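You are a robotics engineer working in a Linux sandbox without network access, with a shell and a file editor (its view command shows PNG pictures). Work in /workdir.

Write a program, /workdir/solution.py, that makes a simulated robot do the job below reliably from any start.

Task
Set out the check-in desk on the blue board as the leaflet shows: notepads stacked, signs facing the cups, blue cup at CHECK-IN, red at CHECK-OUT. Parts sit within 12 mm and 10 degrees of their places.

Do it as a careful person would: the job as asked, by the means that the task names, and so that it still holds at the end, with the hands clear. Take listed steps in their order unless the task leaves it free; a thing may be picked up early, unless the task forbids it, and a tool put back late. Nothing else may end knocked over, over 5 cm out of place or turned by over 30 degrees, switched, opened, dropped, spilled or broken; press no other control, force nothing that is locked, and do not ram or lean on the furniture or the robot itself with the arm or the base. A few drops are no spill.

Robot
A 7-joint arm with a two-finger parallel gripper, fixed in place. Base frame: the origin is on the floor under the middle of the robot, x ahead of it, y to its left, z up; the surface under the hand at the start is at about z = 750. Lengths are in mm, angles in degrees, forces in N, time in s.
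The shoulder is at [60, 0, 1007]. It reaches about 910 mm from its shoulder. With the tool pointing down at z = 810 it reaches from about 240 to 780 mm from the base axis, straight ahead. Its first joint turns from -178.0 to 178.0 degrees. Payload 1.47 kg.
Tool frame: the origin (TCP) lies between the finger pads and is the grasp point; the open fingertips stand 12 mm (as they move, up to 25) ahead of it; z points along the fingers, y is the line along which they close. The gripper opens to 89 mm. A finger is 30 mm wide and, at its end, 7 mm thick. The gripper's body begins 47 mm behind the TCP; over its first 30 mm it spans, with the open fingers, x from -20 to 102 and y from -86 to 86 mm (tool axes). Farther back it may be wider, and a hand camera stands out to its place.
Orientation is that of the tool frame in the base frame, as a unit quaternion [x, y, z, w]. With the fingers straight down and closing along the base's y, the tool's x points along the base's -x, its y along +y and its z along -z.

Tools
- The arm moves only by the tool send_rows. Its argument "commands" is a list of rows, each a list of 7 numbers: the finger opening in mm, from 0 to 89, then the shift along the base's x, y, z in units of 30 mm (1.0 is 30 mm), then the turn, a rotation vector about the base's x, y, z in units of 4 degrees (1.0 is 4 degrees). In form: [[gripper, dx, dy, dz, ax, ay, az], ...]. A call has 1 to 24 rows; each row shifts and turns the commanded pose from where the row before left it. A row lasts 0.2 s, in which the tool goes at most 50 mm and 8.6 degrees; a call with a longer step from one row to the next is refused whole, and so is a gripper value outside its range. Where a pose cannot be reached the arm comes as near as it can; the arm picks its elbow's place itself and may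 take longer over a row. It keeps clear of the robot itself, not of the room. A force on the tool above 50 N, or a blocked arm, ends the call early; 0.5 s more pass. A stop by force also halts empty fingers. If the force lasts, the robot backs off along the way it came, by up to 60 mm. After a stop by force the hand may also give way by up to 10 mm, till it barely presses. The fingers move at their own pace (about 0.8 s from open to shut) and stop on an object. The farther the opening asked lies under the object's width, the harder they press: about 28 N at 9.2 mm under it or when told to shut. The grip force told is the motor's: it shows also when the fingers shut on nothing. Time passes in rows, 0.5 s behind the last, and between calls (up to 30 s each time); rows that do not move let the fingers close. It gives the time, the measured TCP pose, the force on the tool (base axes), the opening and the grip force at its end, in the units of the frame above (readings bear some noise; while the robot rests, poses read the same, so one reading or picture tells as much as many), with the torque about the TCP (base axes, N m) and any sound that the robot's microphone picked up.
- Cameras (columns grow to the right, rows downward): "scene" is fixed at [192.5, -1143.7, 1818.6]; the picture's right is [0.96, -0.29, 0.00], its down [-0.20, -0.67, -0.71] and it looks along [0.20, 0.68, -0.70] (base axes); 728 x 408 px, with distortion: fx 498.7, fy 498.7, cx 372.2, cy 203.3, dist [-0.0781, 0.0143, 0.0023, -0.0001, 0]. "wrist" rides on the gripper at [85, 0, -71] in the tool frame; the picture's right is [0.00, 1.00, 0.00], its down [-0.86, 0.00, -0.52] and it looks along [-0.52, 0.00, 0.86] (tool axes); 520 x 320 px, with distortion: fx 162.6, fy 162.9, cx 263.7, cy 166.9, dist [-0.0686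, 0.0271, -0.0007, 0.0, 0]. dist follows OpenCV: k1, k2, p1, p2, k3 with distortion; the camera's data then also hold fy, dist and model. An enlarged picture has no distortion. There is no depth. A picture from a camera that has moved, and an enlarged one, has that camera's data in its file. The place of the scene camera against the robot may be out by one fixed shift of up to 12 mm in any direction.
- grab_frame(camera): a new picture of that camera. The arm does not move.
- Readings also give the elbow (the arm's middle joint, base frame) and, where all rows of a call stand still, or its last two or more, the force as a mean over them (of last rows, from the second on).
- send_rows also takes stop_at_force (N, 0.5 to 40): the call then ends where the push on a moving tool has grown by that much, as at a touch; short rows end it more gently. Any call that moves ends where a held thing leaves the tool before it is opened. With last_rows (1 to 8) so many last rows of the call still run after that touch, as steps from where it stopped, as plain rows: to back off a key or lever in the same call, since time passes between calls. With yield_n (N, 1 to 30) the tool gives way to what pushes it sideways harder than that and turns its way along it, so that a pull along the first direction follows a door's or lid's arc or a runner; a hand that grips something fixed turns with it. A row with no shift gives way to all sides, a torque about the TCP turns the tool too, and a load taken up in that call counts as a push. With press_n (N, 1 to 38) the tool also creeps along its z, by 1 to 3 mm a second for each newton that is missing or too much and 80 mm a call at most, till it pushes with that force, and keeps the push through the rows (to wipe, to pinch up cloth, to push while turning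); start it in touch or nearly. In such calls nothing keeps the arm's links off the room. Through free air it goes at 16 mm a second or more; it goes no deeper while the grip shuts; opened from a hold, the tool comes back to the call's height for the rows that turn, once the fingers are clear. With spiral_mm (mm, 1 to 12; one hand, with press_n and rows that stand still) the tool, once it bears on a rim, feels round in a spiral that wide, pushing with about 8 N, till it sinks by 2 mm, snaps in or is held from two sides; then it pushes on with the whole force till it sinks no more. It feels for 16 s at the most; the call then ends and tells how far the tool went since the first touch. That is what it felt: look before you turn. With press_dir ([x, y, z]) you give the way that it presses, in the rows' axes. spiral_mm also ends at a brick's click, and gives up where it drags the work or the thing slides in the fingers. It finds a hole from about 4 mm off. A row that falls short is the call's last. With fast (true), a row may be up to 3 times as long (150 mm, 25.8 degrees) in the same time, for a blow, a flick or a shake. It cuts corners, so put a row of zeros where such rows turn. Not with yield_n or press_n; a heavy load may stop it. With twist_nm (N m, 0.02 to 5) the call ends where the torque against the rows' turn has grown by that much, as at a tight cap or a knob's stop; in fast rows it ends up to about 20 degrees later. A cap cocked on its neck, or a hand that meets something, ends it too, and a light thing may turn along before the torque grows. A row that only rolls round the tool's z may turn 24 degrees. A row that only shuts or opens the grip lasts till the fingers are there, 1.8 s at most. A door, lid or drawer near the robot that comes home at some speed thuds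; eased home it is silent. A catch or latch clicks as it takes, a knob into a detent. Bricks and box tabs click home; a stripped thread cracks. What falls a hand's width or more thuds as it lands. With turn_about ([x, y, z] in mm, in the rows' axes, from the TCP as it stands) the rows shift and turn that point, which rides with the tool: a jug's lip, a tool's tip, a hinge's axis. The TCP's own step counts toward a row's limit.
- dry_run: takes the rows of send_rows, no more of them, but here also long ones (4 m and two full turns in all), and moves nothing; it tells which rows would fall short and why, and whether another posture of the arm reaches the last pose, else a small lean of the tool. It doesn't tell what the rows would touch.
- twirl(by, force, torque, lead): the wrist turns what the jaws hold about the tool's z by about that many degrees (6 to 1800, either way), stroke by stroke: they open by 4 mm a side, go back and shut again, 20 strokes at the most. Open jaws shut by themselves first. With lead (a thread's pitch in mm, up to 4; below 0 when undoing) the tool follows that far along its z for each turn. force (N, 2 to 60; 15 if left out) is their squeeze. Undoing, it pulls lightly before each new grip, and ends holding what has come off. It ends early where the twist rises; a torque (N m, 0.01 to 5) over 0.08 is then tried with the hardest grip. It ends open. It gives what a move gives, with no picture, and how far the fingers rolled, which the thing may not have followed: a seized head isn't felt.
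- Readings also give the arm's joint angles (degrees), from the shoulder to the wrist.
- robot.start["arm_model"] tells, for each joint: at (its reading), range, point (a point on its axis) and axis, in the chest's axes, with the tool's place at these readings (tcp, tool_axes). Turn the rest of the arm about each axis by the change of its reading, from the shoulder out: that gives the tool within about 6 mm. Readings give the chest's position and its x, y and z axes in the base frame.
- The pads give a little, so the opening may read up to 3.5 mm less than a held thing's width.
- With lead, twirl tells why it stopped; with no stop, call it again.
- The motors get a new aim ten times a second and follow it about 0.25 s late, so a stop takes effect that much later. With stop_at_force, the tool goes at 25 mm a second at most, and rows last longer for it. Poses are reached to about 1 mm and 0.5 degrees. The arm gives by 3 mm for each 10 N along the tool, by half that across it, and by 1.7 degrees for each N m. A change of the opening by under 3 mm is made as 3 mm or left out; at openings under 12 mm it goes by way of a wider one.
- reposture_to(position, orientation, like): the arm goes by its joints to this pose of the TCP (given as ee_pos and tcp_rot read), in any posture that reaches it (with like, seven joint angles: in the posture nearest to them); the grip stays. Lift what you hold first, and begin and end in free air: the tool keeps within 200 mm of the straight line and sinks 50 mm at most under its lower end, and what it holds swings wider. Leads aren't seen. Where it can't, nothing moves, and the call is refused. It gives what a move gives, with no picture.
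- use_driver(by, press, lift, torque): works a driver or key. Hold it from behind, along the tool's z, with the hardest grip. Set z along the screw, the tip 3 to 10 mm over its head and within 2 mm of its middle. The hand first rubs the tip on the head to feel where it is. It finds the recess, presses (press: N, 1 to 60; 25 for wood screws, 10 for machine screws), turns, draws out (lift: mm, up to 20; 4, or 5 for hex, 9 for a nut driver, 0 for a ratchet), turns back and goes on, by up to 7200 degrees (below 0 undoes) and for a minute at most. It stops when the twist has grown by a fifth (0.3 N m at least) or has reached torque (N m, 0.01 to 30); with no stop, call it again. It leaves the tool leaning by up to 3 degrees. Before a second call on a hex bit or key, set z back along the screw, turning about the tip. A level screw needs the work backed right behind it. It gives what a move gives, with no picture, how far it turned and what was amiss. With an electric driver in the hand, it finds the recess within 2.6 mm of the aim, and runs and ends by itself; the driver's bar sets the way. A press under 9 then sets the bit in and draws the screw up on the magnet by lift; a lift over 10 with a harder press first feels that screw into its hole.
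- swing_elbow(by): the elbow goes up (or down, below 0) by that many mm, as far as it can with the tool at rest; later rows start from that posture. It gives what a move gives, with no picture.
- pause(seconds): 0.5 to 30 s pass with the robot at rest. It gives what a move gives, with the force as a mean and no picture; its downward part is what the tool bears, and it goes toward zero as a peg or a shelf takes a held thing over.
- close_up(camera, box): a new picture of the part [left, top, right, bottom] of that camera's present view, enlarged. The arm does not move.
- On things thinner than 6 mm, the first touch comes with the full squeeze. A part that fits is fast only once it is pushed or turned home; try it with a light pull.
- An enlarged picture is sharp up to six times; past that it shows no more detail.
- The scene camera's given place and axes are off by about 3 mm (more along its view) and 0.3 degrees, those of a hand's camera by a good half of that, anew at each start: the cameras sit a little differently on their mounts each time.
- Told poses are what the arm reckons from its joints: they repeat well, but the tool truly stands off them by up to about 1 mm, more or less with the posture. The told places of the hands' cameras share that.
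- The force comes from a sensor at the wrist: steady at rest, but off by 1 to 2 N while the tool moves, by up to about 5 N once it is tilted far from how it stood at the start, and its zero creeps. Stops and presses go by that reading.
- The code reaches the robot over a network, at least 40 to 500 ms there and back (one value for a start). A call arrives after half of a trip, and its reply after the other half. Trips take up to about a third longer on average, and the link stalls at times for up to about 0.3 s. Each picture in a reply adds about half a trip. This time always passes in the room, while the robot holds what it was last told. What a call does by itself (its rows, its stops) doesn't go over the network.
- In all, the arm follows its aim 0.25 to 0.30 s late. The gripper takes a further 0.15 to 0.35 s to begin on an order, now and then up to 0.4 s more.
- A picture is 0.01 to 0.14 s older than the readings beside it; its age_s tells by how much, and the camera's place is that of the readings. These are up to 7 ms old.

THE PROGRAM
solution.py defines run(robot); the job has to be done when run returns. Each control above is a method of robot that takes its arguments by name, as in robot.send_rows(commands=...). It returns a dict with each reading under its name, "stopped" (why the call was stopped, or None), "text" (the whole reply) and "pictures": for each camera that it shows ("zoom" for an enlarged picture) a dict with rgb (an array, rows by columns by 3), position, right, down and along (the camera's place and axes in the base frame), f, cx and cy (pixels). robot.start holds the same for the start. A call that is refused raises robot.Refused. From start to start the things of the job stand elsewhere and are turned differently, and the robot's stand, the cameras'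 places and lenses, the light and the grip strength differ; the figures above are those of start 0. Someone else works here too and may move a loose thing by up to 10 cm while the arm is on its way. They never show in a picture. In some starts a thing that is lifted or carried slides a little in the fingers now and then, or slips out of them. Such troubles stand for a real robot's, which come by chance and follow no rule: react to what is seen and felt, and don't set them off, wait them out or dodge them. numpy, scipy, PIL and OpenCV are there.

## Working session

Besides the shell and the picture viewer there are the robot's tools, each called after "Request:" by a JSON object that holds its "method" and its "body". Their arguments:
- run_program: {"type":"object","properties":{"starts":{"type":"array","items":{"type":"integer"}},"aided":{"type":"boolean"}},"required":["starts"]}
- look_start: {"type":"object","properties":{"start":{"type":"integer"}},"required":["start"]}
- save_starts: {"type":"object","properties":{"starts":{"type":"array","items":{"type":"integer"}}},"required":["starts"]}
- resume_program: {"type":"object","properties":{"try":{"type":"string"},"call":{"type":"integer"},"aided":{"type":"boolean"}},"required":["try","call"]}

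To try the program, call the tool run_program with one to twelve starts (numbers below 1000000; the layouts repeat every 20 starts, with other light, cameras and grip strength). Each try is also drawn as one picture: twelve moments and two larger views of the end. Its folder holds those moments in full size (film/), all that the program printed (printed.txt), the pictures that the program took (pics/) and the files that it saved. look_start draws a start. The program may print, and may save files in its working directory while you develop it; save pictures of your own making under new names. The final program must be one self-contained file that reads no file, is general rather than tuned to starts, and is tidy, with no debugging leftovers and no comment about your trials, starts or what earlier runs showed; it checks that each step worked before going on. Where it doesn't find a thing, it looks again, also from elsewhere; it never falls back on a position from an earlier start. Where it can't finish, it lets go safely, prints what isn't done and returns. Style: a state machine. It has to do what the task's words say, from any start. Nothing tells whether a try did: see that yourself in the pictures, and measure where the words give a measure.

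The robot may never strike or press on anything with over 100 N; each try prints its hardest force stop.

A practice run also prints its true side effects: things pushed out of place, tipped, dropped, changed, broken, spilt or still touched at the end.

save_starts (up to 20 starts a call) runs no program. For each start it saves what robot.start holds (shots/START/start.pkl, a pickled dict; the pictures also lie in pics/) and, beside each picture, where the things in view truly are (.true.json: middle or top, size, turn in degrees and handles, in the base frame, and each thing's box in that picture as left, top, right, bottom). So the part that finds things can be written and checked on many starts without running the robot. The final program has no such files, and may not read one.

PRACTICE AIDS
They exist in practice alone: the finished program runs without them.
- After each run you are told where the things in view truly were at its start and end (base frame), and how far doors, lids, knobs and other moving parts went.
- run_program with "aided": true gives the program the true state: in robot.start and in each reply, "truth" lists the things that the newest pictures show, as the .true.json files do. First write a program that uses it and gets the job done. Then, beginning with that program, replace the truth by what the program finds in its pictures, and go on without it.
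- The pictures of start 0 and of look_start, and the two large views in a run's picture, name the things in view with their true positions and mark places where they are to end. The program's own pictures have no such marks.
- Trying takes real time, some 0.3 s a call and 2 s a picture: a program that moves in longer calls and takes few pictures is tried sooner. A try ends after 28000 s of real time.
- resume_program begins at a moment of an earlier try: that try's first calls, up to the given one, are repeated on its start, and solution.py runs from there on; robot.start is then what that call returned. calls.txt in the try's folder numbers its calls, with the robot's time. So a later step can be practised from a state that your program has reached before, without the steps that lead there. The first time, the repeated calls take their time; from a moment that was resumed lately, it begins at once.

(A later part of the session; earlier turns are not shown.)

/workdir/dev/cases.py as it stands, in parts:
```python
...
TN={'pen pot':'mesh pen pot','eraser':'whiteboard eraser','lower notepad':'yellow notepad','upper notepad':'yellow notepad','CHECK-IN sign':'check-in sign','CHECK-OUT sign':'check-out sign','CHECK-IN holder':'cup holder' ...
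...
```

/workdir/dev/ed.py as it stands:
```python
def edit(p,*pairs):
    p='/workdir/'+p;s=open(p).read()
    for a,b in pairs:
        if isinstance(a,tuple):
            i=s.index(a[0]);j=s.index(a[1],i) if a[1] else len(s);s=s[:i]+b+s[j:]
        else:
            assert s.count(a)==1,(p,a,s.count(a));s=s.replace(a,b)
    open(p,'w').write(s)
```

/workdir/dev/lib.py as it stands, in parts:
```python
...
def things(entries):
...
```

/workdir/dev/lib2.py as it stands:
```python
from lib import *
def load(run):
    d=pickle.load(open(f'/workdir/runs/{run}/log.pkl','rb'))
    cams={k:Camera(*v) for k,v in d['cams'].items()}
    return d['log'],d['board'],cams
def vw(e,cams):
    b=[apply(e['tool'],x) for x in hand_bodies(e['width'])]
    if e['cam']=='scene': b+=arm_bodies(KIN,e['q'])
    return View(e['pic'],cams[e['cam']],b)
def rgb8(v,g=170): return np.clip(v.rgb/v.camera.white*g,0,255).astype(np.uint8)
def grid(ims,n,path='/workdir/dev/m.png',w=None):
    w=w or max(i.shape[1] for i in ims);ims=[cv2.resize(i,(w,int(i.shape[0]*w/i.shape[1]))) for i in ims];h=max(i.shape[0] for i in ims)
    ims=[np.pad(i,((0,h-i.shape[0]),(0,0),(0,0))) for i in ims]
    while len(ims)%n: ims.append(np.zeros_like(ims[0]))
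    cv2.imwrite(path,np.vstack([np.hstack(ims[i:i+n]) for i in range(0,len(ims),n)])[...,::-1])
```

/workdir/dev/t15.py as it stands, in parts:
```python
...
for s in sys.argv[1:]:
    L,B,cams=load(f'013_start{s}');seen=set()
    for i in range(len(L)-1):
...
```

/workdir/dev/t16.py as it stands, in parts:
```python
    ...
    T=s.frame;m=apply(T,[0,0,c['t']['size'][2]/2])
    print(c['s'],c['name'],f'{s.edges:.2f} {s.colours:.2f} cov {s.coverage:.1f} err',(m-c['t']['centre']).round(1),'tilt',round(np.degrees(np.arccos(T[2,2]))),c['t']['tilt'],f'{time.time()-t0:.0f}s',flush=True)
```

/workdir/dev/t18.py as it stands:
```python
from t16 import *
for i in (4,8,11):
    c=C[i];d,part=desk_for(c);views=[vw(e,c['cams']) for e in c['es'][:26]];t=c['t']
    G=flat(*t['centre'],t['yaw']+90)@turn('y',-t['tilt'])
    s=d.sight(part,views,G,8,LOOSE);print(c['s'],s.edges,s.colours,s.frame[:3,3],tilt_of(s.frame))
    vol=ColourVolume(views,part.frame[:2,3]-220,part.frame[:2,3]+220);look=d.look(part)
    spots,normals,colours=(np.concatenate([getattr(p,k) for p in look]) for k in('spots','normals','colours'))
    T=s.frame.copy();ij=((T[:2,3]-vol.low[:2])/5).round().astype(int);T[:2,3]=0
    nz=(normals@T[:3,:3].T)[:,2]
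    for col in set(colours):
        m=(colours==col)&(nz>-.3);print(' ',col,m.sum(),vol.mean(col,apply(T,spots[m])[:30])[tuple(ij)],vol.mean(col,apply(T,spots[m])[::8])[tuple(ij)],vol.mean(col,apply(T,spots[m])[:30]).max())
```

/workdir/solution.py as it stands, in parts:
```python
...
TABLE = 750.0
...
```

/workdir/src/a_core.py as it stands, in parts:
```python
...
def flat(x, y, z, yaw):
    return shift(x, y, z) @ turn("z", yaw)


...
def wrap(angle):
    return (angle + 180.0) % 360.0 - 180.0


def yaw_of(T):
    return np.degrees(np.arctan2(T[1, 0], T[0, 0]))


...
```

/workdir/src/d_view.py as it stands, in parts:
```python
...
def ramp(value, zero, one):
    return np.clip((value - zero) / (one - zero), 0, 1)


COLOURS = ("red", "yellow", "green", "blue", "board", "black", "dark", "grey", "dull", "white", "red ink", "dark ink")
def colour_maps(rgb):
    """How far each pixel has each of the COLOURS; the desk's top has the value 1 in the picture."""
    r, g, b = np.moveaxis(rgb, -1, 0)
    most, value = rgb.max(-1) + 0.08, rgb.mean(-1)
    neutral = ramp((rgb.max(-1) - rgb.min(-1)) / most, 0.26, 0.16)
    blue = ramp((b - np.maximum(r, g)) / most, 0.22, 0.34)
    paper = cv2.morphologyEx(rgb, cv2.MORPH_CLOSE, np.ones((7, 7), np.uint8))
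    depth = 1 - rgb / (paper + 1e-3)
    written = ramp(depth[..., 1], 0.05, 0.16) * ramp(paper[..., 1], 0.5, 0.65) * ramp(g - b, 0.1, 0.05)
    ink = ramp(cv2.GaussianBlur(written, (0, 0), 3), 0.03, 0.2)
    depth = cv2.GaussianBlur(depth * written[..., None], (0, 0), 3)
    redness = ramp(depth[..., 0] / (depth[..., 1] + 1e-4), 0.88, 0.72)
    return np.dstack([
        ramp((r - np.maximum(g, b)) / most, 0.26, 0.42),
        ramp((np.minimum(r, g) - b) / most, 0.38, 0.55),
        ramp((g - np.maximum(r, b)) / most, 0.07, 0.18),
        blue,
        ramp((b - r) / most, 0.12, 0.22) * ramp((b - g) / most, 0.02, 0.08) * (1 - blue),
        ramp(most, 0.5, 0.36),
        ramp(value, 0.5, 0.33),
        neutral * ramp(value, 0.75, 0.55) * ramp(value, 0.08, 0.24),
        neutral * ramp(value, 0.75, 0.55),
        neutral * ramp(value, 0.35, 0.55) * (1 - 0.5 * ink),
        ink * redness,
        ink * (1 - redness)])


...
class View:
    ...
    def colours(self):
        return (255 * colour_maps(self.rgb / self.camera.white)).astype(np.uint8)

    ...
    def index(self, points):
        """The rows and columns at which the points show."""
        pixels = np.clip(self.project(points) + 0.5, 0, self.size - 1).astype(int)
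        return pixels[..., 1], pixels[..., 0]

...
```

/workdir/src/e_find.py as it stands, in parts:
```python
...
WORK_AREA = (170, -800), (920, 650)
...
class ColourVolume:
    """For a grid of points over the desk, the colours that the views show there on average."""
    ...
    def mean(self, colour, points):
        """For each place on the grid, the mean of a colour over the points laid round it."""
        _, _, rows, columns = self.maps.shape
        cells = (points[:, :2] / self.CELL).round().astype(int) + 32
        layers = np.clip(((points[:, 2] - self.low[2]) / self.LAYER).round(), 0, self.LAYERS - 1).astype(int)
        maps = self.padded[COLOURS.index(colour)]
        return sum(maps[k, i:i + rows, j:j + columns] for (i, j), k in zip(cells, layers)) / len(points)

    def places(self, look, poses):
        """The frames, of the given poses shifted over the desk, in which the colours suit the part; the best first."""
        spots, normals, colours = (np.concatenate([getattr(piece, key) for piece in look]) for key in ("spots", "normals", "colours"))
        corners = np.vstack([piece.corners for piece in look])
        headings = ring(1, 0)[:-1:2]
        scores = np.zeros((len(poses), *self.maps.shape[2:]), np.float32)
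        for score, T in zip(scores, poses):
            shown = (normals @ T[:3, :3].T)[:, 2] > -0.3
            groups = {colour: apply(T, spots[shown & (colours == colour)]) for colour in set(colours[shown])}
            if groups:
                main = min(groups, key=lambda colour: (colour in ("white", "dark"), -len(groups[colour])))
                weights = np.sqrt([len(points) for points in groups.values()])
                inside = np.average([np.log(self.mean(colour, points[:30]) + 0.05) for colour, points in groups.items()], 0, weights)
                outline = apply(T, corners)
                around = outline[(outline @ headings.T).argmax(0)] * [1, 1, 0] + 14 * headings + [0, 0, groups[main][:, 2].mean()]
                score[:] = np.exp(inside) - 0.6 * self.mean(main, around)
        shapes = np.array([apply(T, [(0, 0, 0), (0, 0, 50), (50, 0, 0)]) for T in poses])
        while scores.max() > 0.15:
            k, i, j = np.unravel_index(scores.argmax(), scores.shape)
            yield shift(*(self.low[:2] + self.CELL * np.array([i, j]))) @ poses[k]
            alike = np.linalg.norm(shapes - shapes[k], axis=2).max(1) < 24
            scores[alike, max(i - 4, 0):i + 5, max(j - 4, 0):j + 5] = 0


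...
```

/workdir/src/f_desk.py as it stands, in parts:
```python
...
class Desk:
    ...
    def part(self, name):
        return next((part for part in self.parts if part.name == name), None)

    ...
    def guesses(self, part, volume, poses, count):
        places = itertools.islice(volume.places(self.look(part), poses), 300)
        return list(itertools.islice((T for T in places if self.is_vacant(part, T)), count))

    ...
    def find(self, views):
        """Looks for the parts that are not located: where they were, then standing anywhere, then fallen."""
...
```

```bash
cd /workdir/dev; python3 - <<'EOF'
from ed import edit
edit('src/d_view.py',
 ('''    neutral = ramp((rgb.max(-1) - rgb.min(-1)) / most, 0.26, 0.16)
''',''),
 ('''    depth = 1 - rgb''','''    neutral, plain = (ramp((image.max(-1) - image.min(-1)) / (image.max(-1) + 0.08), 0.26, 0.16) for image in (rgb, paper))
    depth = 1 - rgb'''),
 ('ramp(paper[..., 1], 0.5, 0.65) *','ramp(paper[..., 1], 0.25, 0.4) * plain *'),
 ('neutral * ramp(value, 0.35, 0.55) * (1','neutral * ramp(value, 0.2, 0.4) * (1'))
edit('src/e_find.py',
 ('''self.mean(colour, points[:30]) + 0.05''','''self.mean(colour, points[::len(points) // 30 + 1]) + 0.05'''),
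 ('''np.exp(inside) - 0.6 * self.mean(main, around)''','''np.exp(inside) - 0.6 * self.mean(main, around) + 0.2 * ("white" in groups) * (1 - self.mean("white", around))'''))
EOF
cat > t19.py <<'EOF'
# survey regression on new-format logs
from cases import *
def run1(r):
    L,B,cams=load(r);es=[e for e in L if e['tag'].startswith('SURVEY')][:19];views=[vw(e,cams) for e in es];del L
    th=things(es);d=Desk(B);S.DBG=lambda *a:None;rec={}
    ss=Desk.search_standing
    def spy(self,part,*a):
        o=ss(self,part,*a);rec.setdefault(part.name,[]).extend((s,self.nested) for s in o);return o
    Desk.search_standing=spy;t0=time.time();d.find(views);Desk.search_standing=ss;row=[]
    for p in d.parts:
        if p is d.red and d.nested: continue
        if not p.located: row.append(p.name+' MISSING');continue
        e=min(np.linalg.norm((T-p.frame)[:3,3]) for k,T,t in th if t['name']==TN[p.name])
        sc=sorted(((s.score,np.linalg.norm((s.frame-p.frame)[:3,3]),n) for s,n in rec[p.name]),reverse=True)
        wrong=[s for s,dd,n in sc if (min(np.linalg.norm((T-x.frame)[:3,3]) for k,T,t in th if t['name']==TN[p.name] for x,_ in rec[p.name] if x.score==s)>8) or (p is d.blue and not n)]
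        row.append(f'{p.kind[:3]} {sc[0][0]:.2f}/{max(wrong,default=0):.2f} e{e:.0f}')
    print(r[-2:],d.nested,' | '.join(row),f'{time.time()-t0:.0f}s',flush=True)
for s in sys.argv[2:]: run1(f'{sys.argv[1]}_start{s}')
EOF
export OMP_NUM_THREADS=1; python3 t18.py; (python3 t19.py 013 50 52 54 56 58 60 & python3 t19.py 013 51 53 55 57 59 61; wait);  (python3 t16.py 26 0 & python3 t16.py 26 1; wait)
```

```text
63 0.45349900401695575 0.909053691999338 [391.21318457  -5.78696601 777.98714451] 38.8055001756781
  dark ink 70 0.6238646 0.6145354 0.7147954
  white 696 0.40326008 0.5326323 0.9680548
65 0.4206110417053863 0.9173684206204438 [390.70198675 -63.35129286 775.00936865] 32.99700560634107
  dark ink 70 0.7783164 0.81447166 0.785697
  white 696 0.60067874 0.70176554 0.9548023
69 0.50052810349332 0.8706226887094981 [ 522.95490729 -266.06297764  783.24179191] 50.90319901109182
  dark ink 70 0.46224067 0.45336655 0.8134774
  white 696 0.6464329 0.7119995 0.9840176
51 True pot 0.58/0.09 e1 | era 0.50/0.21 e2 | not 0.62/0.34 e2 | not 0.61/0.23 e2 | CHECK-IN sign MISSING | sig 0.59/0.30 e2 | hol 0.59/0.12 e1 | hol 0.59/0.12 e1 | cup 0.59/0.40 e1 | gel 0.44/0.03 e1 13s
50 True pot 0.58/0.12 e1 | era 0.60/0.26 e2 | not 0.70/0.36 e1 | not 0.57/0.24 e1 | CHECK-IN sign MISSING | sig 0.58/0.31 e2 | hol 0.60/0.13 e1 | hol 0.57/0.13 e1 | cup 0.57/0.35 e2 | gel 0.42/0.15 e1 14s
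53 True pot 0.58/0.20 e1 | era 0.53/0.20 e3 | not 0.64/0.30 e3 | not 0.61/0.30 e2 | CHECK-IN sign MISSING | sig 0.51/0.27 e2 | hol 0.58/0.23 e2 | hol 0.55/0.23 e1 | cup 0.51/0.31 e1 | gel 0.38/0.07 e1 14s
52 True pot 0.52/0.18 e1 | era 0.45/0.18 e1 | not 0.59/0.34 e2 | not 0.57/0.34 e1 | CHECK-IN sign MISSING | sig 0.55/0.25 e1 | hol 0.57/0.17 e2 | hol 0.52/0.17 e1 | cup 0.53/0.35 e1 | gel 0.38/0.05 e1 16s
55 True pot 0.58/0.16 e2 | era 0.60/0.23 e2 | not 0.62/0.28 e1 | not 0.61/0.32 e2 | sig 0.58/0.10 e2 | sig 0.57/0.34 e2 | hol 0.57/0.11 e2 | hol 0.54/0.12 e2 | cup 0.57/0.37 e1 | gel 0.43/0.13 e2 16s
54 True pot 0.54/0.11 e1 | era 0.46/0.23 e1 | not 0.60/0.28 e1 | not 0.58/0.33 e2 | CHECK-IN sign MISSING | sig 0.55/0.27 e1 | hol 0.58/0.12 e1 | hol 0.56/0.12 e1 | cup 0.54/0.36 e1 | gel 0.42/0.06 e1 14s
57 True pot 0.57/0.15 e2 | era 0.56/0.22 e2 | not 0.73/0.34 e1 | not 0.68/0.36 e1 | CHECK-IN sign MISSING | sig 0.56/0.30 e2 | hol 0.61/0.17 e1 | hol 0.57/0.17 e2 | cup 0.52/0.33 e1 | gel 0.41/0.05 e2 14s
56 True pot 0.54/0.09 e2 | era 0.61/0.26 e0 | not 0.73/0.28 e2 | not 0.65/0.28 e1 | CHECK-IN sign MISSING | sig 0.59/0.34 e0 | hol 0.60/0.09 e1 | hol 0.58/0.12 e0 | cup 0.56/0.35 e1 | gel 0.40/0.05 e2 16s
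59 True pot 0.56/0.21 e0 | era 0.48/0.23 e1 | not 0.68/0.40 e0 | not 0.60/0.34 e0 | CHECK-IN sign MISSING | sig 0.52/0.24 e1 | hol 0.61/0.24 e1 | hol 0.59/0.24 e1 | cup 0.59/0.40 e1 | gel 0.43/0.03 e0 13s
58 True pot 0.55/0.14 e0 | era 0.47/0.20 e1 | not 0.60/0.32 e1 | not 0.57/0.25 e1 | sig 0.49/0.24 e1 | sig 0.55/0.28 e0 | hol 0.59/0.16 e1 | hol 0.57/0.16 e0 | cup 0.55/0.37 e1 | gel 0.44/0.03 e1 14s
61 True pot 0.57/0.16 e0 | era 0.47/0.16 e0 | not 0.62/0.32 e1 | not 0.58/0.26 e0 | CHECK-IN sign MISSING | sig 0.55/0.29 e1 | hol 0.60/0.16 e1 | hol 0.55/0.16 e0 | cup 0.53/0.36 e1 | gel 0.43/0.05 e1 16s
60 True pot 0.58/0.22 e1 | era 0.51/0.22 e1 | not 0.63/0.38 e3 | not 0.62/0.22 e3 | CHECK-IN sign MISSING | sig 0.50/0.24 e1 | hol 0.57/0.30 e0 | hol 0.49/0.30 e0 | cup 0.49/0.31 e1 | gel 0.39/0.03 e1 15s
62 CHECK-IN holder 0.63 0.86 cov 6.3 err [ 1.  -0.8  0.6] tilt 86 86 6s
62 hand gel 0.48 0.87 cov 9.6 err [ 1.  -0.   6.2] tilt 3 0 11s
62 CHECK-OUT sign 0.29 0.85 cov 10.6 err [  2.6  11.4 -12.8] tilt 5 111 18s
63 CHECK-IN holder 0.48 0.97 cov 7.0 err [-0.8  0.7 -2. ] tilt 21 20 3s
62 red cup 0.63 0.99 cov 8.9 err [ 0.2 -0.6  0.9] tilt 82 83 11s
65 pen pot 0.48 1.00 cov 11.2 err [0.3 0.1 0.5] tilt 32 32 12s
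66 blue cup 0.61 0.98 cov 7.0 err [-0.1 -0.2 -0.9] tilt 46 47 10s
63 CHECK-IN sign 0.41 0.91 cov 10.6 err [-2.   2.4  3.5] tilt 39 33 16s
63 CHECK-OUT holder 0.53 0.74 cov 10.8 err [-1.7  0.8  1.9] tilt 86 86 7s
69 CHECK-IN sign 0.36 0.61 cov 11.1 err [ 86.7 153.9  42.8] tilt 59 51 17s
65 CHECK-IN sign 0.38 0.92 cov 10.9 err [-0.6  0.8  0.4] tilt 33 33 15s
69 blue cup 0.53 0.97 cov 10.2 err [-1.  -1.  -0.5] tilt 82 83 10s
66 hand gel 0.47 0.78 cov 5.7 err [-0.8 -0.   0.5] tilt 90 90 7s
69 CHECK-IN holder 0.56 0.66 cov 12.5 err [-2.  -0.9  0.8] tilt 0 0 9s
```

```bash
cd /workdir/dev; cat > t20.py <<'EOF'
from cases import *
ims=[]
for s in sys.argv[1:]:
    L,B,cams=load(f'013_start{s}');es=[e for e in L if e['tag'].startswith('SURVEY')][:19];views=[vw(e,cams) for e in es];del L
    th=things(es);d=Desk(B);vol=ColourVolume(views,*WORK_AREA);part=d.part('CHECK-IN sign');G=[T for k,T,t in th if k=='CHECK-IN sign'][0]
    poses=[flat(0,0,TABLE+2+l,y) for l in(20,0) for y in range(0,360,10)]
    g=d.guesses(part,vol,poses,40);print(s,G[:2,3],[i for i,T in enumerate(g) if np.linalg.norm((T-G)[:2,3])<40 and abs(wrap(yaw_of(T)-yaw_of(G)))<15],[T[:2,3].astype(int).tolist() for T in g[:8]])
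    im=np.dstack([vol.maps[COLOURS.index(c),k] for c,k in(('red ink',4),('dark ink',4),('dark ink',1))])[::-1,::-1]
    ims.append(cv2.resize((im*255).astype(np.uint8),None,fx=2,fy=2))
    v=views[10];ims.append(np.hstack([rgb8(v)//1])); ims[-1]=np.where(v.colours[...,[COLOURS.index('dark ink')]]>100,(0,255,0),ims[-1]).astype(np.uint8)
grid(ims,2,w=580)
EOF
python3 t20.py 50 51
```

```text
50 [ 695. -456.] [] [[885, -330], [555, -510], [755, -120], [690, 210], [830, 145], [700, 290], [725, -405], [255, -495]]
51 [ 725. -341.] [8, 9] [[515, -395], [885, -295], [825, 195], [650, -340], [830, 70], [670, 300], [515, -420], [730, -65]]
```

View /workdir/dev/m.png

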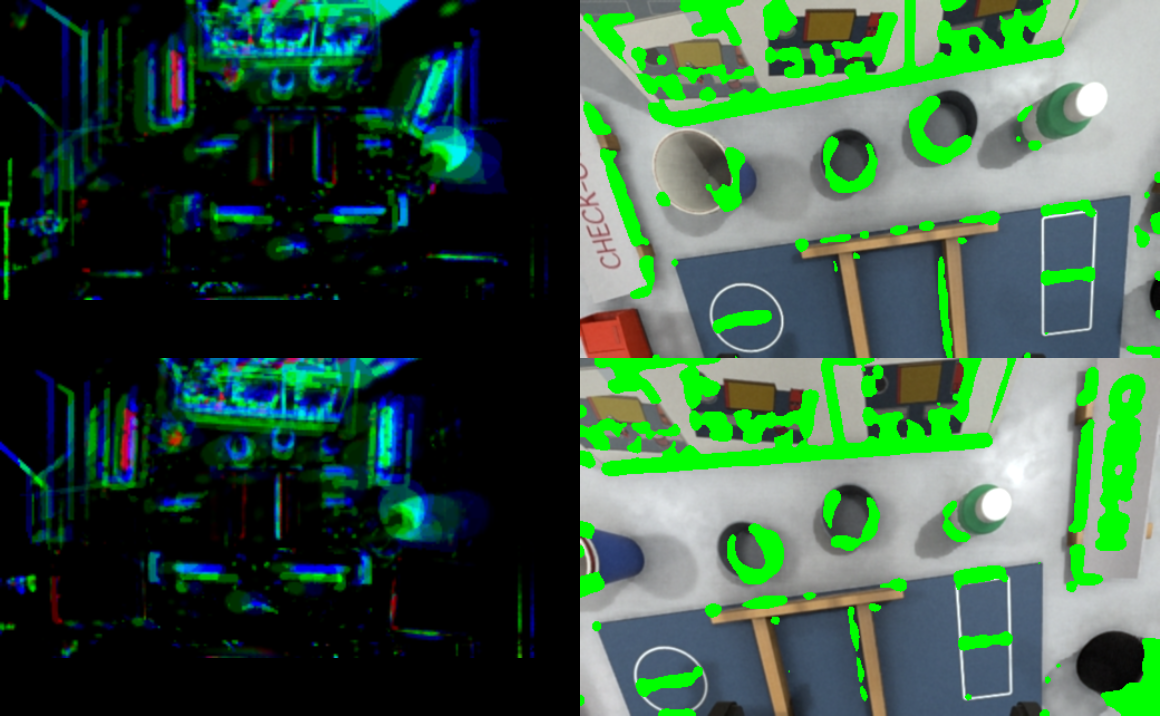

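```bash
cd /workdir && ls && wc -l src/*.py && cat build.sh && cat src/a_core.py
```

```text
__pycache__
build.sh
dev
old
pics
runs
shots
solution.py
src
start0
  367 src/a_core.py
  300 src/b_plan.py
  162 src/c_see.py
  231 src/d_view.py
  189 src/e_find.py
  212 src/f_desk.py
  366 src/g_job.py
 1827 total
#!/bin/bash
# ./build.sh dev [extra files]  -> solution.py with harness;  ./build.sh final -> stripped
cd /workdir
if [ "$1" = dev ]; then shift; cat src/[a-g]_*.py dev/harness.py "$@" > solution.py
else cat src/[a-g]_*.py | grep -v '^ *DBG(' > solution.py; fi
python3 -m py_compile solution.py && wc -l solution.py
"""Sets out the check-in desk on the blue board, in the order of the leaflet."""
import itertools
from dataclasses import dataclass, replace
from enum import Enum
from functools import cache, cached_property

import cv2
import numpy as np
from scipy.spatial import ConvexHull
from scipy.spatial.transform import Rotation

# --------------------------------------------------------------------------
# Frames (4 x 4 matrices; mm and degrees)
# --------------------------------------------------------------------------


def shift(x=0.0, y=0.0, z=0.0):
    T = np.eye(4)
    T[:3, 3] = x, y, z
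    return T


def turn(axis, angle):
    T = np.eye(4)
    T[:3, :3] = Rotation.from_euler(axis, angle, degrees=True).as_matrix()
    return T


def flat(x, y, z, yaw):
    return shift(x, y, z) @ turn("z", yaw)


def apply(T, points):
    return np.asarray(points, float) @ T[:3, :3].T + T[:3, 3]


def inverse(T):
    return np.linalg.inv(T)


def wrap(angle):
    return (angle + 180.0) % 360.0 - 180.0


def yaw_of(T):
    return np.degrees(np.arctan2(T[1, 0], T[0, 0]))


def tilt_of(T):
    return np.degrees(np.arccos(np.clip(T[2, 2], -1, 1)))


def difference(A, B):
    """The shift and the rotation vector that lead from frame A to frame B."""
    return B[:3, 3] - A[:3, 3], Rotation.from_matrix(B[:3, :3] @ A[:3, :3].T).as_rotvec(degrees=True)


def blend(A, B, t):
    move, spin = difference(A, B)
    T = shift(*(A[:3, 3] + t * move))
    T[:3, :3] = Rotation.from_rotvec(t * spin, degrees=True).as_matrix() @ A[:3, :3]
    return T


def line(A, B, step=20.0, swing=5.0):
    """Frames from A (left out) to B, no farther apart than the given step and swing."""
    move, spin = difference(A, B)
    n = max(1, int(np.ceil(max(np.linalg.norm(move) / step, np.linalg.norm(spin) / swing))))
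    return [blend(A, B, (i + 1) / n) for i in range(n)]


def leaning(heading, lean, roll=0.0):
    """The tool pointing down, its tip swung towards `heading` by `lean`, the camera on that side."""
    return turn("z", heading) @ turn("y", -lean) @ turn("x", 180) @ turn("z", roll)


# --------------------------------------------------------------------------
# Shapes of the parts, and their places as the leaflet shows them
# --------------------------------------------------------------------------

TABLE = 750.0
BOARD_THICKNESS = 6.0
RAIL_HEIGHT = 24.0
RACK_BACK = 185.5
PAD_DEPTH, PAD_WIDTH, PAD_THICKNESS = 177.0, 210.0, 5.6
PAD_REST, SIGN_REST = 40.0, 20.0
SIGN_DEPTH, SIGN_WIDTH, SIGN_FACE, SIGN_LEAN = 67.0, 206.0, 55.5, 34.0
HOLDER_FLOOR, NESTING = 4.0, 8.3


def box(x0, x1, y0, y1, z0, z1):
    return "box", np.array([x0 + x1, y0 + y1, z0 + z1]) / 2, np.array([x1 - x0, y1 - y0, z1 - z0]) / 2


def drum(radius, z0, z1):
    return "drum", np.array([0, 0, z0 + z1]) / 2, np.array([radius, radius, (z1 - z0) / 2])


# A part's frame lies in the middle of its foot, with x pointing away from the robot once it is placed.
SOLIDS = {
    "pot": [drum(46, 0, 100)],
    "eraser": [box(-70, 70, -26, 26, 0, 38)],
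    "notepad": [box(-89, 89, -105, 105, 0, 6)],
    "sign": [box(-34, 34, -103, 103, 0, 2), box(-34, -14, -103, 103, 0, 28), box(-18, 0, -103, 103, 0, 47)],
    "holder": [drum(30, 0, 31)],
    "cup": [drum(29, 0, 40), drum(34, 40, 80)],
    "gel": [drum(21, 0, 80), drum(13, 80, 104)],
    "notepad rest": [box(-60, 60, -68, 68, -PAD_REST, 0)],
    "sign rest": [box(-40, 40, -68, 68, -SIGN_REST, 0)],
    "rack": [box(24, RACK_BACK, 52, 68, 0, RAIL_HEIGHT), box(24, RACK_BACK, -68, -52, 0, RAIL_HEIGHT),
             box(RACK_BACK, RACK_BACK + 10, -105, 105, 0, 40)],
    "board": [box(-200, 200, -270, 270, -200, 0)],
    "table": [box(-2000, 2000, -2000, 2000, -500, 0)],
    "robot": [(shape, middle + offset, half) for offset, (shape, middle, half) in (
        ((60, 0, 0), drum(66, 700, 1067)), ((-105, 178, 0), drum(30, 700, 1600)),
        ((0, 0, 0), box(-140, 160, -125, 235, 600, 742)))],
    "screen": [box(0, 200, -270, 270, -50, 300)],
}
MAST = np.array([(-105, 178, 740), (-105, 178, 1600)])
ROBOT = [("robot", np.eye(4))]
GROUND = ("table", "board")
ROUND = ("pot", "holder", "cup", "gel")
PAD_PLACE = RACK_BACK - PAD_DEPTH / 2
OVERHANG = {"lower notepad": 16, "upper notepad": 32}   # how far short of its place each is set down

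# Name, kind and place in the board's frame, in the order of the leaflet's steps.
LEAFLET = [
    ("pen pot", "pot", (115, 200, 0)),
    ("eraser", "eraser", (115, -200, 0)),
    ("lower notepad", "notepad", (PAD_PLACE, 0, RAIL_HEIGHT)),
    ("upper notepad", "notepad", (PAD_PLACE, 0, RAIL_HEIGHT + PAD_THICKNESS)),
    ("CHECK-IN sign", "sign", (-50, 150, 0)),
    ("CHECK-OUT sign", "sign", (-50, -150, 0)),
    ("CHECK-IN holder", "holder", (-140, 150, 0)),
    ("CHECK-OUT holder", "holder", (-140, -150, 0)),
    ("blue cup", "cup", (-140, 150, HOLDER_FLOOR)),
    ("red cup", "cup", (-140, -150, HOLDER_FLOOR)),
    ("hand gel", "gel", (-140, 0, 0)),
]


def distance(obstacles, points):
    """Distance from each point to the nearest of the obstacles, given as (kind, frame)."""
    nearest = np.full(points.shape[:-1], np.inf)
    for kind, T in obstacles:
        local = (points - T[:3, 3]) @ T[:3, :3]
        for shape, middle, half in SOLIDS[kind]:
            d = np.abs(local - middle)
            if shape == "drum":
                d = np.stack([np.hypot(d[..., 0], d[..., 1]), d[..., 2]], -1) - half[1:]
            else:
                d = d - half
            nearest = np.minimum(nearest, np.linalg.norm(np.maximum(d, 0), axis=-1) + np.minimum(d.max(-1), 0))
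    return nearest


def hull_points(kind):
    """Points on the outside of a part, as rows of x, y, z and a radius of zero."""
    points = []
    for shape, middle, half in SOLIDS[kind]:
        if shape == "drum":
            angles = np.radians(np.arange(0, 360, 30))
            unit = [(np.cos(a), np.sin(a), z) for a in angles for z in (-1, 0, 1)] + [(0, 0, -1)]
        else:
            unit = list(itertools.product(*(np.linspace(-1, 1, 2 + int(h / 13)) for h in half)))
        points.append(middle + half * np.array(unit))
    return np.pad(np.vstack(points), ((0, 0), (0, 1)))


# --------------------------------------------------------------------------
# Model of the hand and the arm
# --------------------------------------------------------------------------

CAMERA_IN_TOOL = np.array([85.0, 0.0, -71.0])
WRIST_IN_TOOL = np.array([0.0, 0.0, -247.0])
FINGER_WIDTH = 30.0


def fingertip(opening):
    """How far the fingertips stand ahead of the TCP."""
    return float(np.interp(opening, [0, 25, 50, 70, 89], [24, 24, 22, 18.5, 12]))


def hand_points(opening):
    """Spheres (x, y, z, radius in the tool frame) that outline the hand."""
    tip, half = fingertip(opening), opening / 2
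    knuckle_y = np.interp(opening, [4, 25, 50, 89], [54, 63, 73, 86])
    knuckle_z = np.interp(opening, [4, 25, 50, 89], [-39, -42, -52, -70])
    side = [(x, half + y, tip - z, 0) for x in (-15, 0, 15) for y in (0, 7) for z in (0, 20, 40)]
    side += [(x, half + 14, tip - z, 0) for x in (-8, 8) for z in (9, 28)]
    side += [(0, half + 12, tip - 47, 10), (0, half + 26, tip - 60, 9),
             (0, knuckle_y - 5, knuckle_z - 5, 7), (0, knuckle_y - 9, knuckle_z - 18, 8)]
    side += [(x * hx, y, z, 8) for z, hx in ((-55, 16), (-80, 20), (-110, 25), (-145, 29))
             for x in (-1, 0, 1) for y in (15, 42)]
    side += [(-55, 17, z, 0) for z in (-82, -120)]
    side = np.array(side, float)
    rest = [(91, 0, -84, 23), (60, 0, -110, 10), (0, 0, -180, 48), (0, 0, -220, 46), (0, 0, -260, 50)]
    return np.vstack([side, side * [1, -1, 1, 1], rest])


def clearance(obstacles, frames, spheres):
    """The least gap between the obstacles and the spheres, for each of the frames that carry them."""
    frames = np.reshape(frames, (-1, 4, 4))
    points = spheres[:, :3] @ frames[:, :3, :3].transpose(0, 2, 1) + frames[:, None, :3, 3]
    return (distance(obstacles, points) - spheres[:, 3]).min(1)


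class Kinematics:
    """Forward and inverse kinematics for many postures at once."""

    def __init__(self, start):
        model = start["arm_model"]
        chest = shift(*start["chest position"])
        chest[:3, :3] = np.array(start["chest axes"], float).T
        self.zero = np.array(model["at"], float)
        self.low, self.high = np.array(model["range"], float).T
        self.points = apply(chest, model["point"])
        axes = np.array(model["axis"], float) @ chest[:3, :3].T
        self.axes = axes / np.linalg.norm(axes, axis=1, keepdims=True)
        self.tool = shift(*apply(chest, model["tcp"]))
        self.tool[:3, :3] = Rotation.from_matrix(chest[:3, :3] @ np.array(model["tool_axes"], float).T).as_matrix()
        self.shoulder = self.points[1]

    def forward(self, q):
        """Tool frames, and a point and the axis of each joint."""
        R, t = np.tile(np.eye(3), (len(q), 1, 1)), np.zeros((len(q), 3))
        points, axes = [], []
        for i in range(7):
            points.append(R @ self.points[i] + t)
            axes.append(R @ self.axes[i])
            R = R @ Rotation.from_rotvec(np.outer(q[:, i] - self.zero[i], self.axes[i]), degrees=True).as_matrix()
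            t = points[-1] - R @ self.points[i]
        T = np.tile(np.eye(4), (len(q), 1, 1))
        T[:, :3, :3], T[:, :3, 3] = R, t
        return T @ self.tool, np.stack(points, 1), np.stack(axes, 1)

    def solve(self, goal, q, rounds=40):
        """Postures near q that reach the goal, with the elbow kept up; and by how much they miss it."""
        q = np.array(q, float)
        for i in range(rounds + 1):
            T, points, axes = self.forward(q)
            spin = Rotation.from_matrix(goal[:3, :3] @ T[:, :3, :3].transpose(0, 2, 1)).as_rotvec()
            error = np.hstack([goal[:3, 3] - T[:, :3, 3], 200 * spin])
            if i == rounds:
                return q, np.linalg.norm(error, axis=1)
            J = np.concatenate([np.cross(axes, T[:, None, :3, 3] - points), 200 * axes], 2).transpose(0, 2, 1)
            J_inv = J.transpose(0, 2, 1) @ np.linalg.inv(J @ J.transpose(0, 2, 1) + 50 * np.eye(6))
            wish = 0.3 * (np.clip(self.low + 20 - q, 0, None) - np.clip(q - self.high + 20, 0, None))
            wish[:, 2] -= 0.15 * q[:, 2]
            wish = wish[..., None] * (i < rounds - 2)
            step = (np.degrees(J_inv @ error[..., None]) + wish - J_inv @ J @ wish)[..., 0]
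            step *= 20 / np.maximum(np.abs(step).max(1, keepdims=True), 20)
            q = np.clip(q + step, self.low + 2, self.high - 2)

    def bearing(self, point):
        return np.degrees(np.arctan2(point[1] - self.shoulder[1], point[0] - self.shoulder[0]))

    def postures(self, goal):
        """The distinct elbow-up postures that reach the goal."""
        heading = self.bearing(apply(goal, WRIST_IN_TOOL))
        seeds = [(heading, 10, 0, 110, q5, q6, q7)
                 for q5, q6 in ((0, 60), (0, -40), (90, 70), (-90, 70), (70, -60), (-70, -60)) for q7 in (-100, 0, 100)]
        q, miss = self.solve(goal, seeds)
        found = []
        for posture in q[(miss < 1) & (np.abs(q[:, 2]) < 60)]:
            if all(np.abs(posture - other).max() > 25 for other in found):
                found.append(posture)
        return np.reshape(found, (-1, 7))

    def follow(self, frames, q):
        """Postures along a path (step, posture, joint) from each first posture, and the strain of each."""
        track, strain = [], np.zeros(len(q))
        for T in frames:
            reached, miss = self.solve(T, q, 5)
            margin = np.minimum(reached - self.low, self.high - reached)
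            strain = np.maximum(strain, 10 * miss + np.clip(np.abs(reached - q).max(1) - 12, 0, None)
                                + np.clip([25, 20, 25, 8, 25, 15, 30] - margin, 0, None).sum(1)
                                + 0.5 * np.clip(45 - reached[:, 3], 0, None))
            q = reached
            track.append(q)
        return np.array(track), strain

    def forearm_clearance(self, obstacles, q):
        _, points, axes = self.forward(q)
        spheres = [points[:, 4] - axes[:, 4] * back for back in (0, 70, 140, 210)]
        return (distance(obstacles, np.stack(spheres, 1)) - [60, 48, 48, 52]).min(1)

    def elbow_clearance(self, q):
        return (distance(ROBOT, self.forward(q)[1][:, 2:4]) - [30, 58]).min(1)


# --------------------------------------------------------------------------
# Moving the arm
# --------------------------------------------------------------------------


class Trouble(Exception):
    """A step did not go as planned."""


class Arm:
    def __init__(self, robot):
        self.robot = robot
        self.model = Kinematics(robot.start)
        self.reading = robot.start
        self.opening = float(robot.start["width"])

    @property
    def pose(self):
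        T = shift(*self.reading["ee_pos"])
        T[:3, :3] = Rotation.from_quat(self.reading["tcp_rot"]).as_matrix()
        return T

    @property
    def joints(self):
        return np.array(self.reading["joint angles"], float)

    @property
    def width(self):
        return self.reading["width"]

    @property
    def force(self):
        return np.array(self.reading["contact_force"], float)

    def rows(self, frames):
        rows, last = [], self.pose
        for goal in frames:
            for T in line(last, goal, 45, 8):
                move, spin = difference(last, T)
                rows.append([self.opening, *(move / 30).tolist(), *(spin / 4).tolist()])
                last = T
        return rows

    def follow(self, frames, **guard):
        """Runs through the frames, one a row. Tells why it was stopped, or None."""
        rows = self.rows(frames) + [[self.opening] + [0.0] * 6]
        for i in range(0, len(rows), 24):
            self.reading = self.robot.send_rows(commands=rows[i:i + 24], **guard)
            if self.reading["stopped"]:
                DBG("stopped:", self.reading["stopped"], self.reading["ee_pos"], self.force)
                return self.reading["stopped"]
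        DBG("  at", np.round(frames[-1][:3, 3], 1), "err", *np.round(difference(frames[-1], self.pose), 1), "F", self.force, "w", self.width, "q", self.joints.round().astype(int))
        return None

    def move(self, goal, step=25.0, swing=5.0, **guard):
        return self.follow(line(self.pose, goal, step, swing), **guard)

    def misses(self, goal, by=4.0):
        move, spin = difference(self.pose, goal)
        return np.linalg.norm(move) > by or np.linalg.norm(spin) > by / 2

    def grip(self, opening):
        self.opening = float(opening)
        self.reading = self.robot.send_rows(commands=[[self.opening] + [0.0] * 6] * 3)
        DBG("  grip", opening, "->", self.width, self.reading["gripper_force"], "F", self.force, self.reading["wrist_torque"], self.reading["ee_pos"])
        return self.width

    def rest(self, seconds=0.5):
        self.reading = self.robot.pause(seconds=seconds)

    def reposture(self, goal, q):
        self.reading = self.robot.reposture_to(
            position=goal[:3, 3].tolist(), orientation=Rotation.from_matrix(goal[:3, :3]).as_quat().tolist(),
            like=np.round(q, 1).tolist())
        DBG("  repo", np.round(goal[:3, 3], 1), "err", *np.round(difference(goal, self.pose), 1), "want", np.round(q).astype(int), "q", self.joints.round().astype(int), self.reading["stopped"])
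        return self.reading["stopped"]
```

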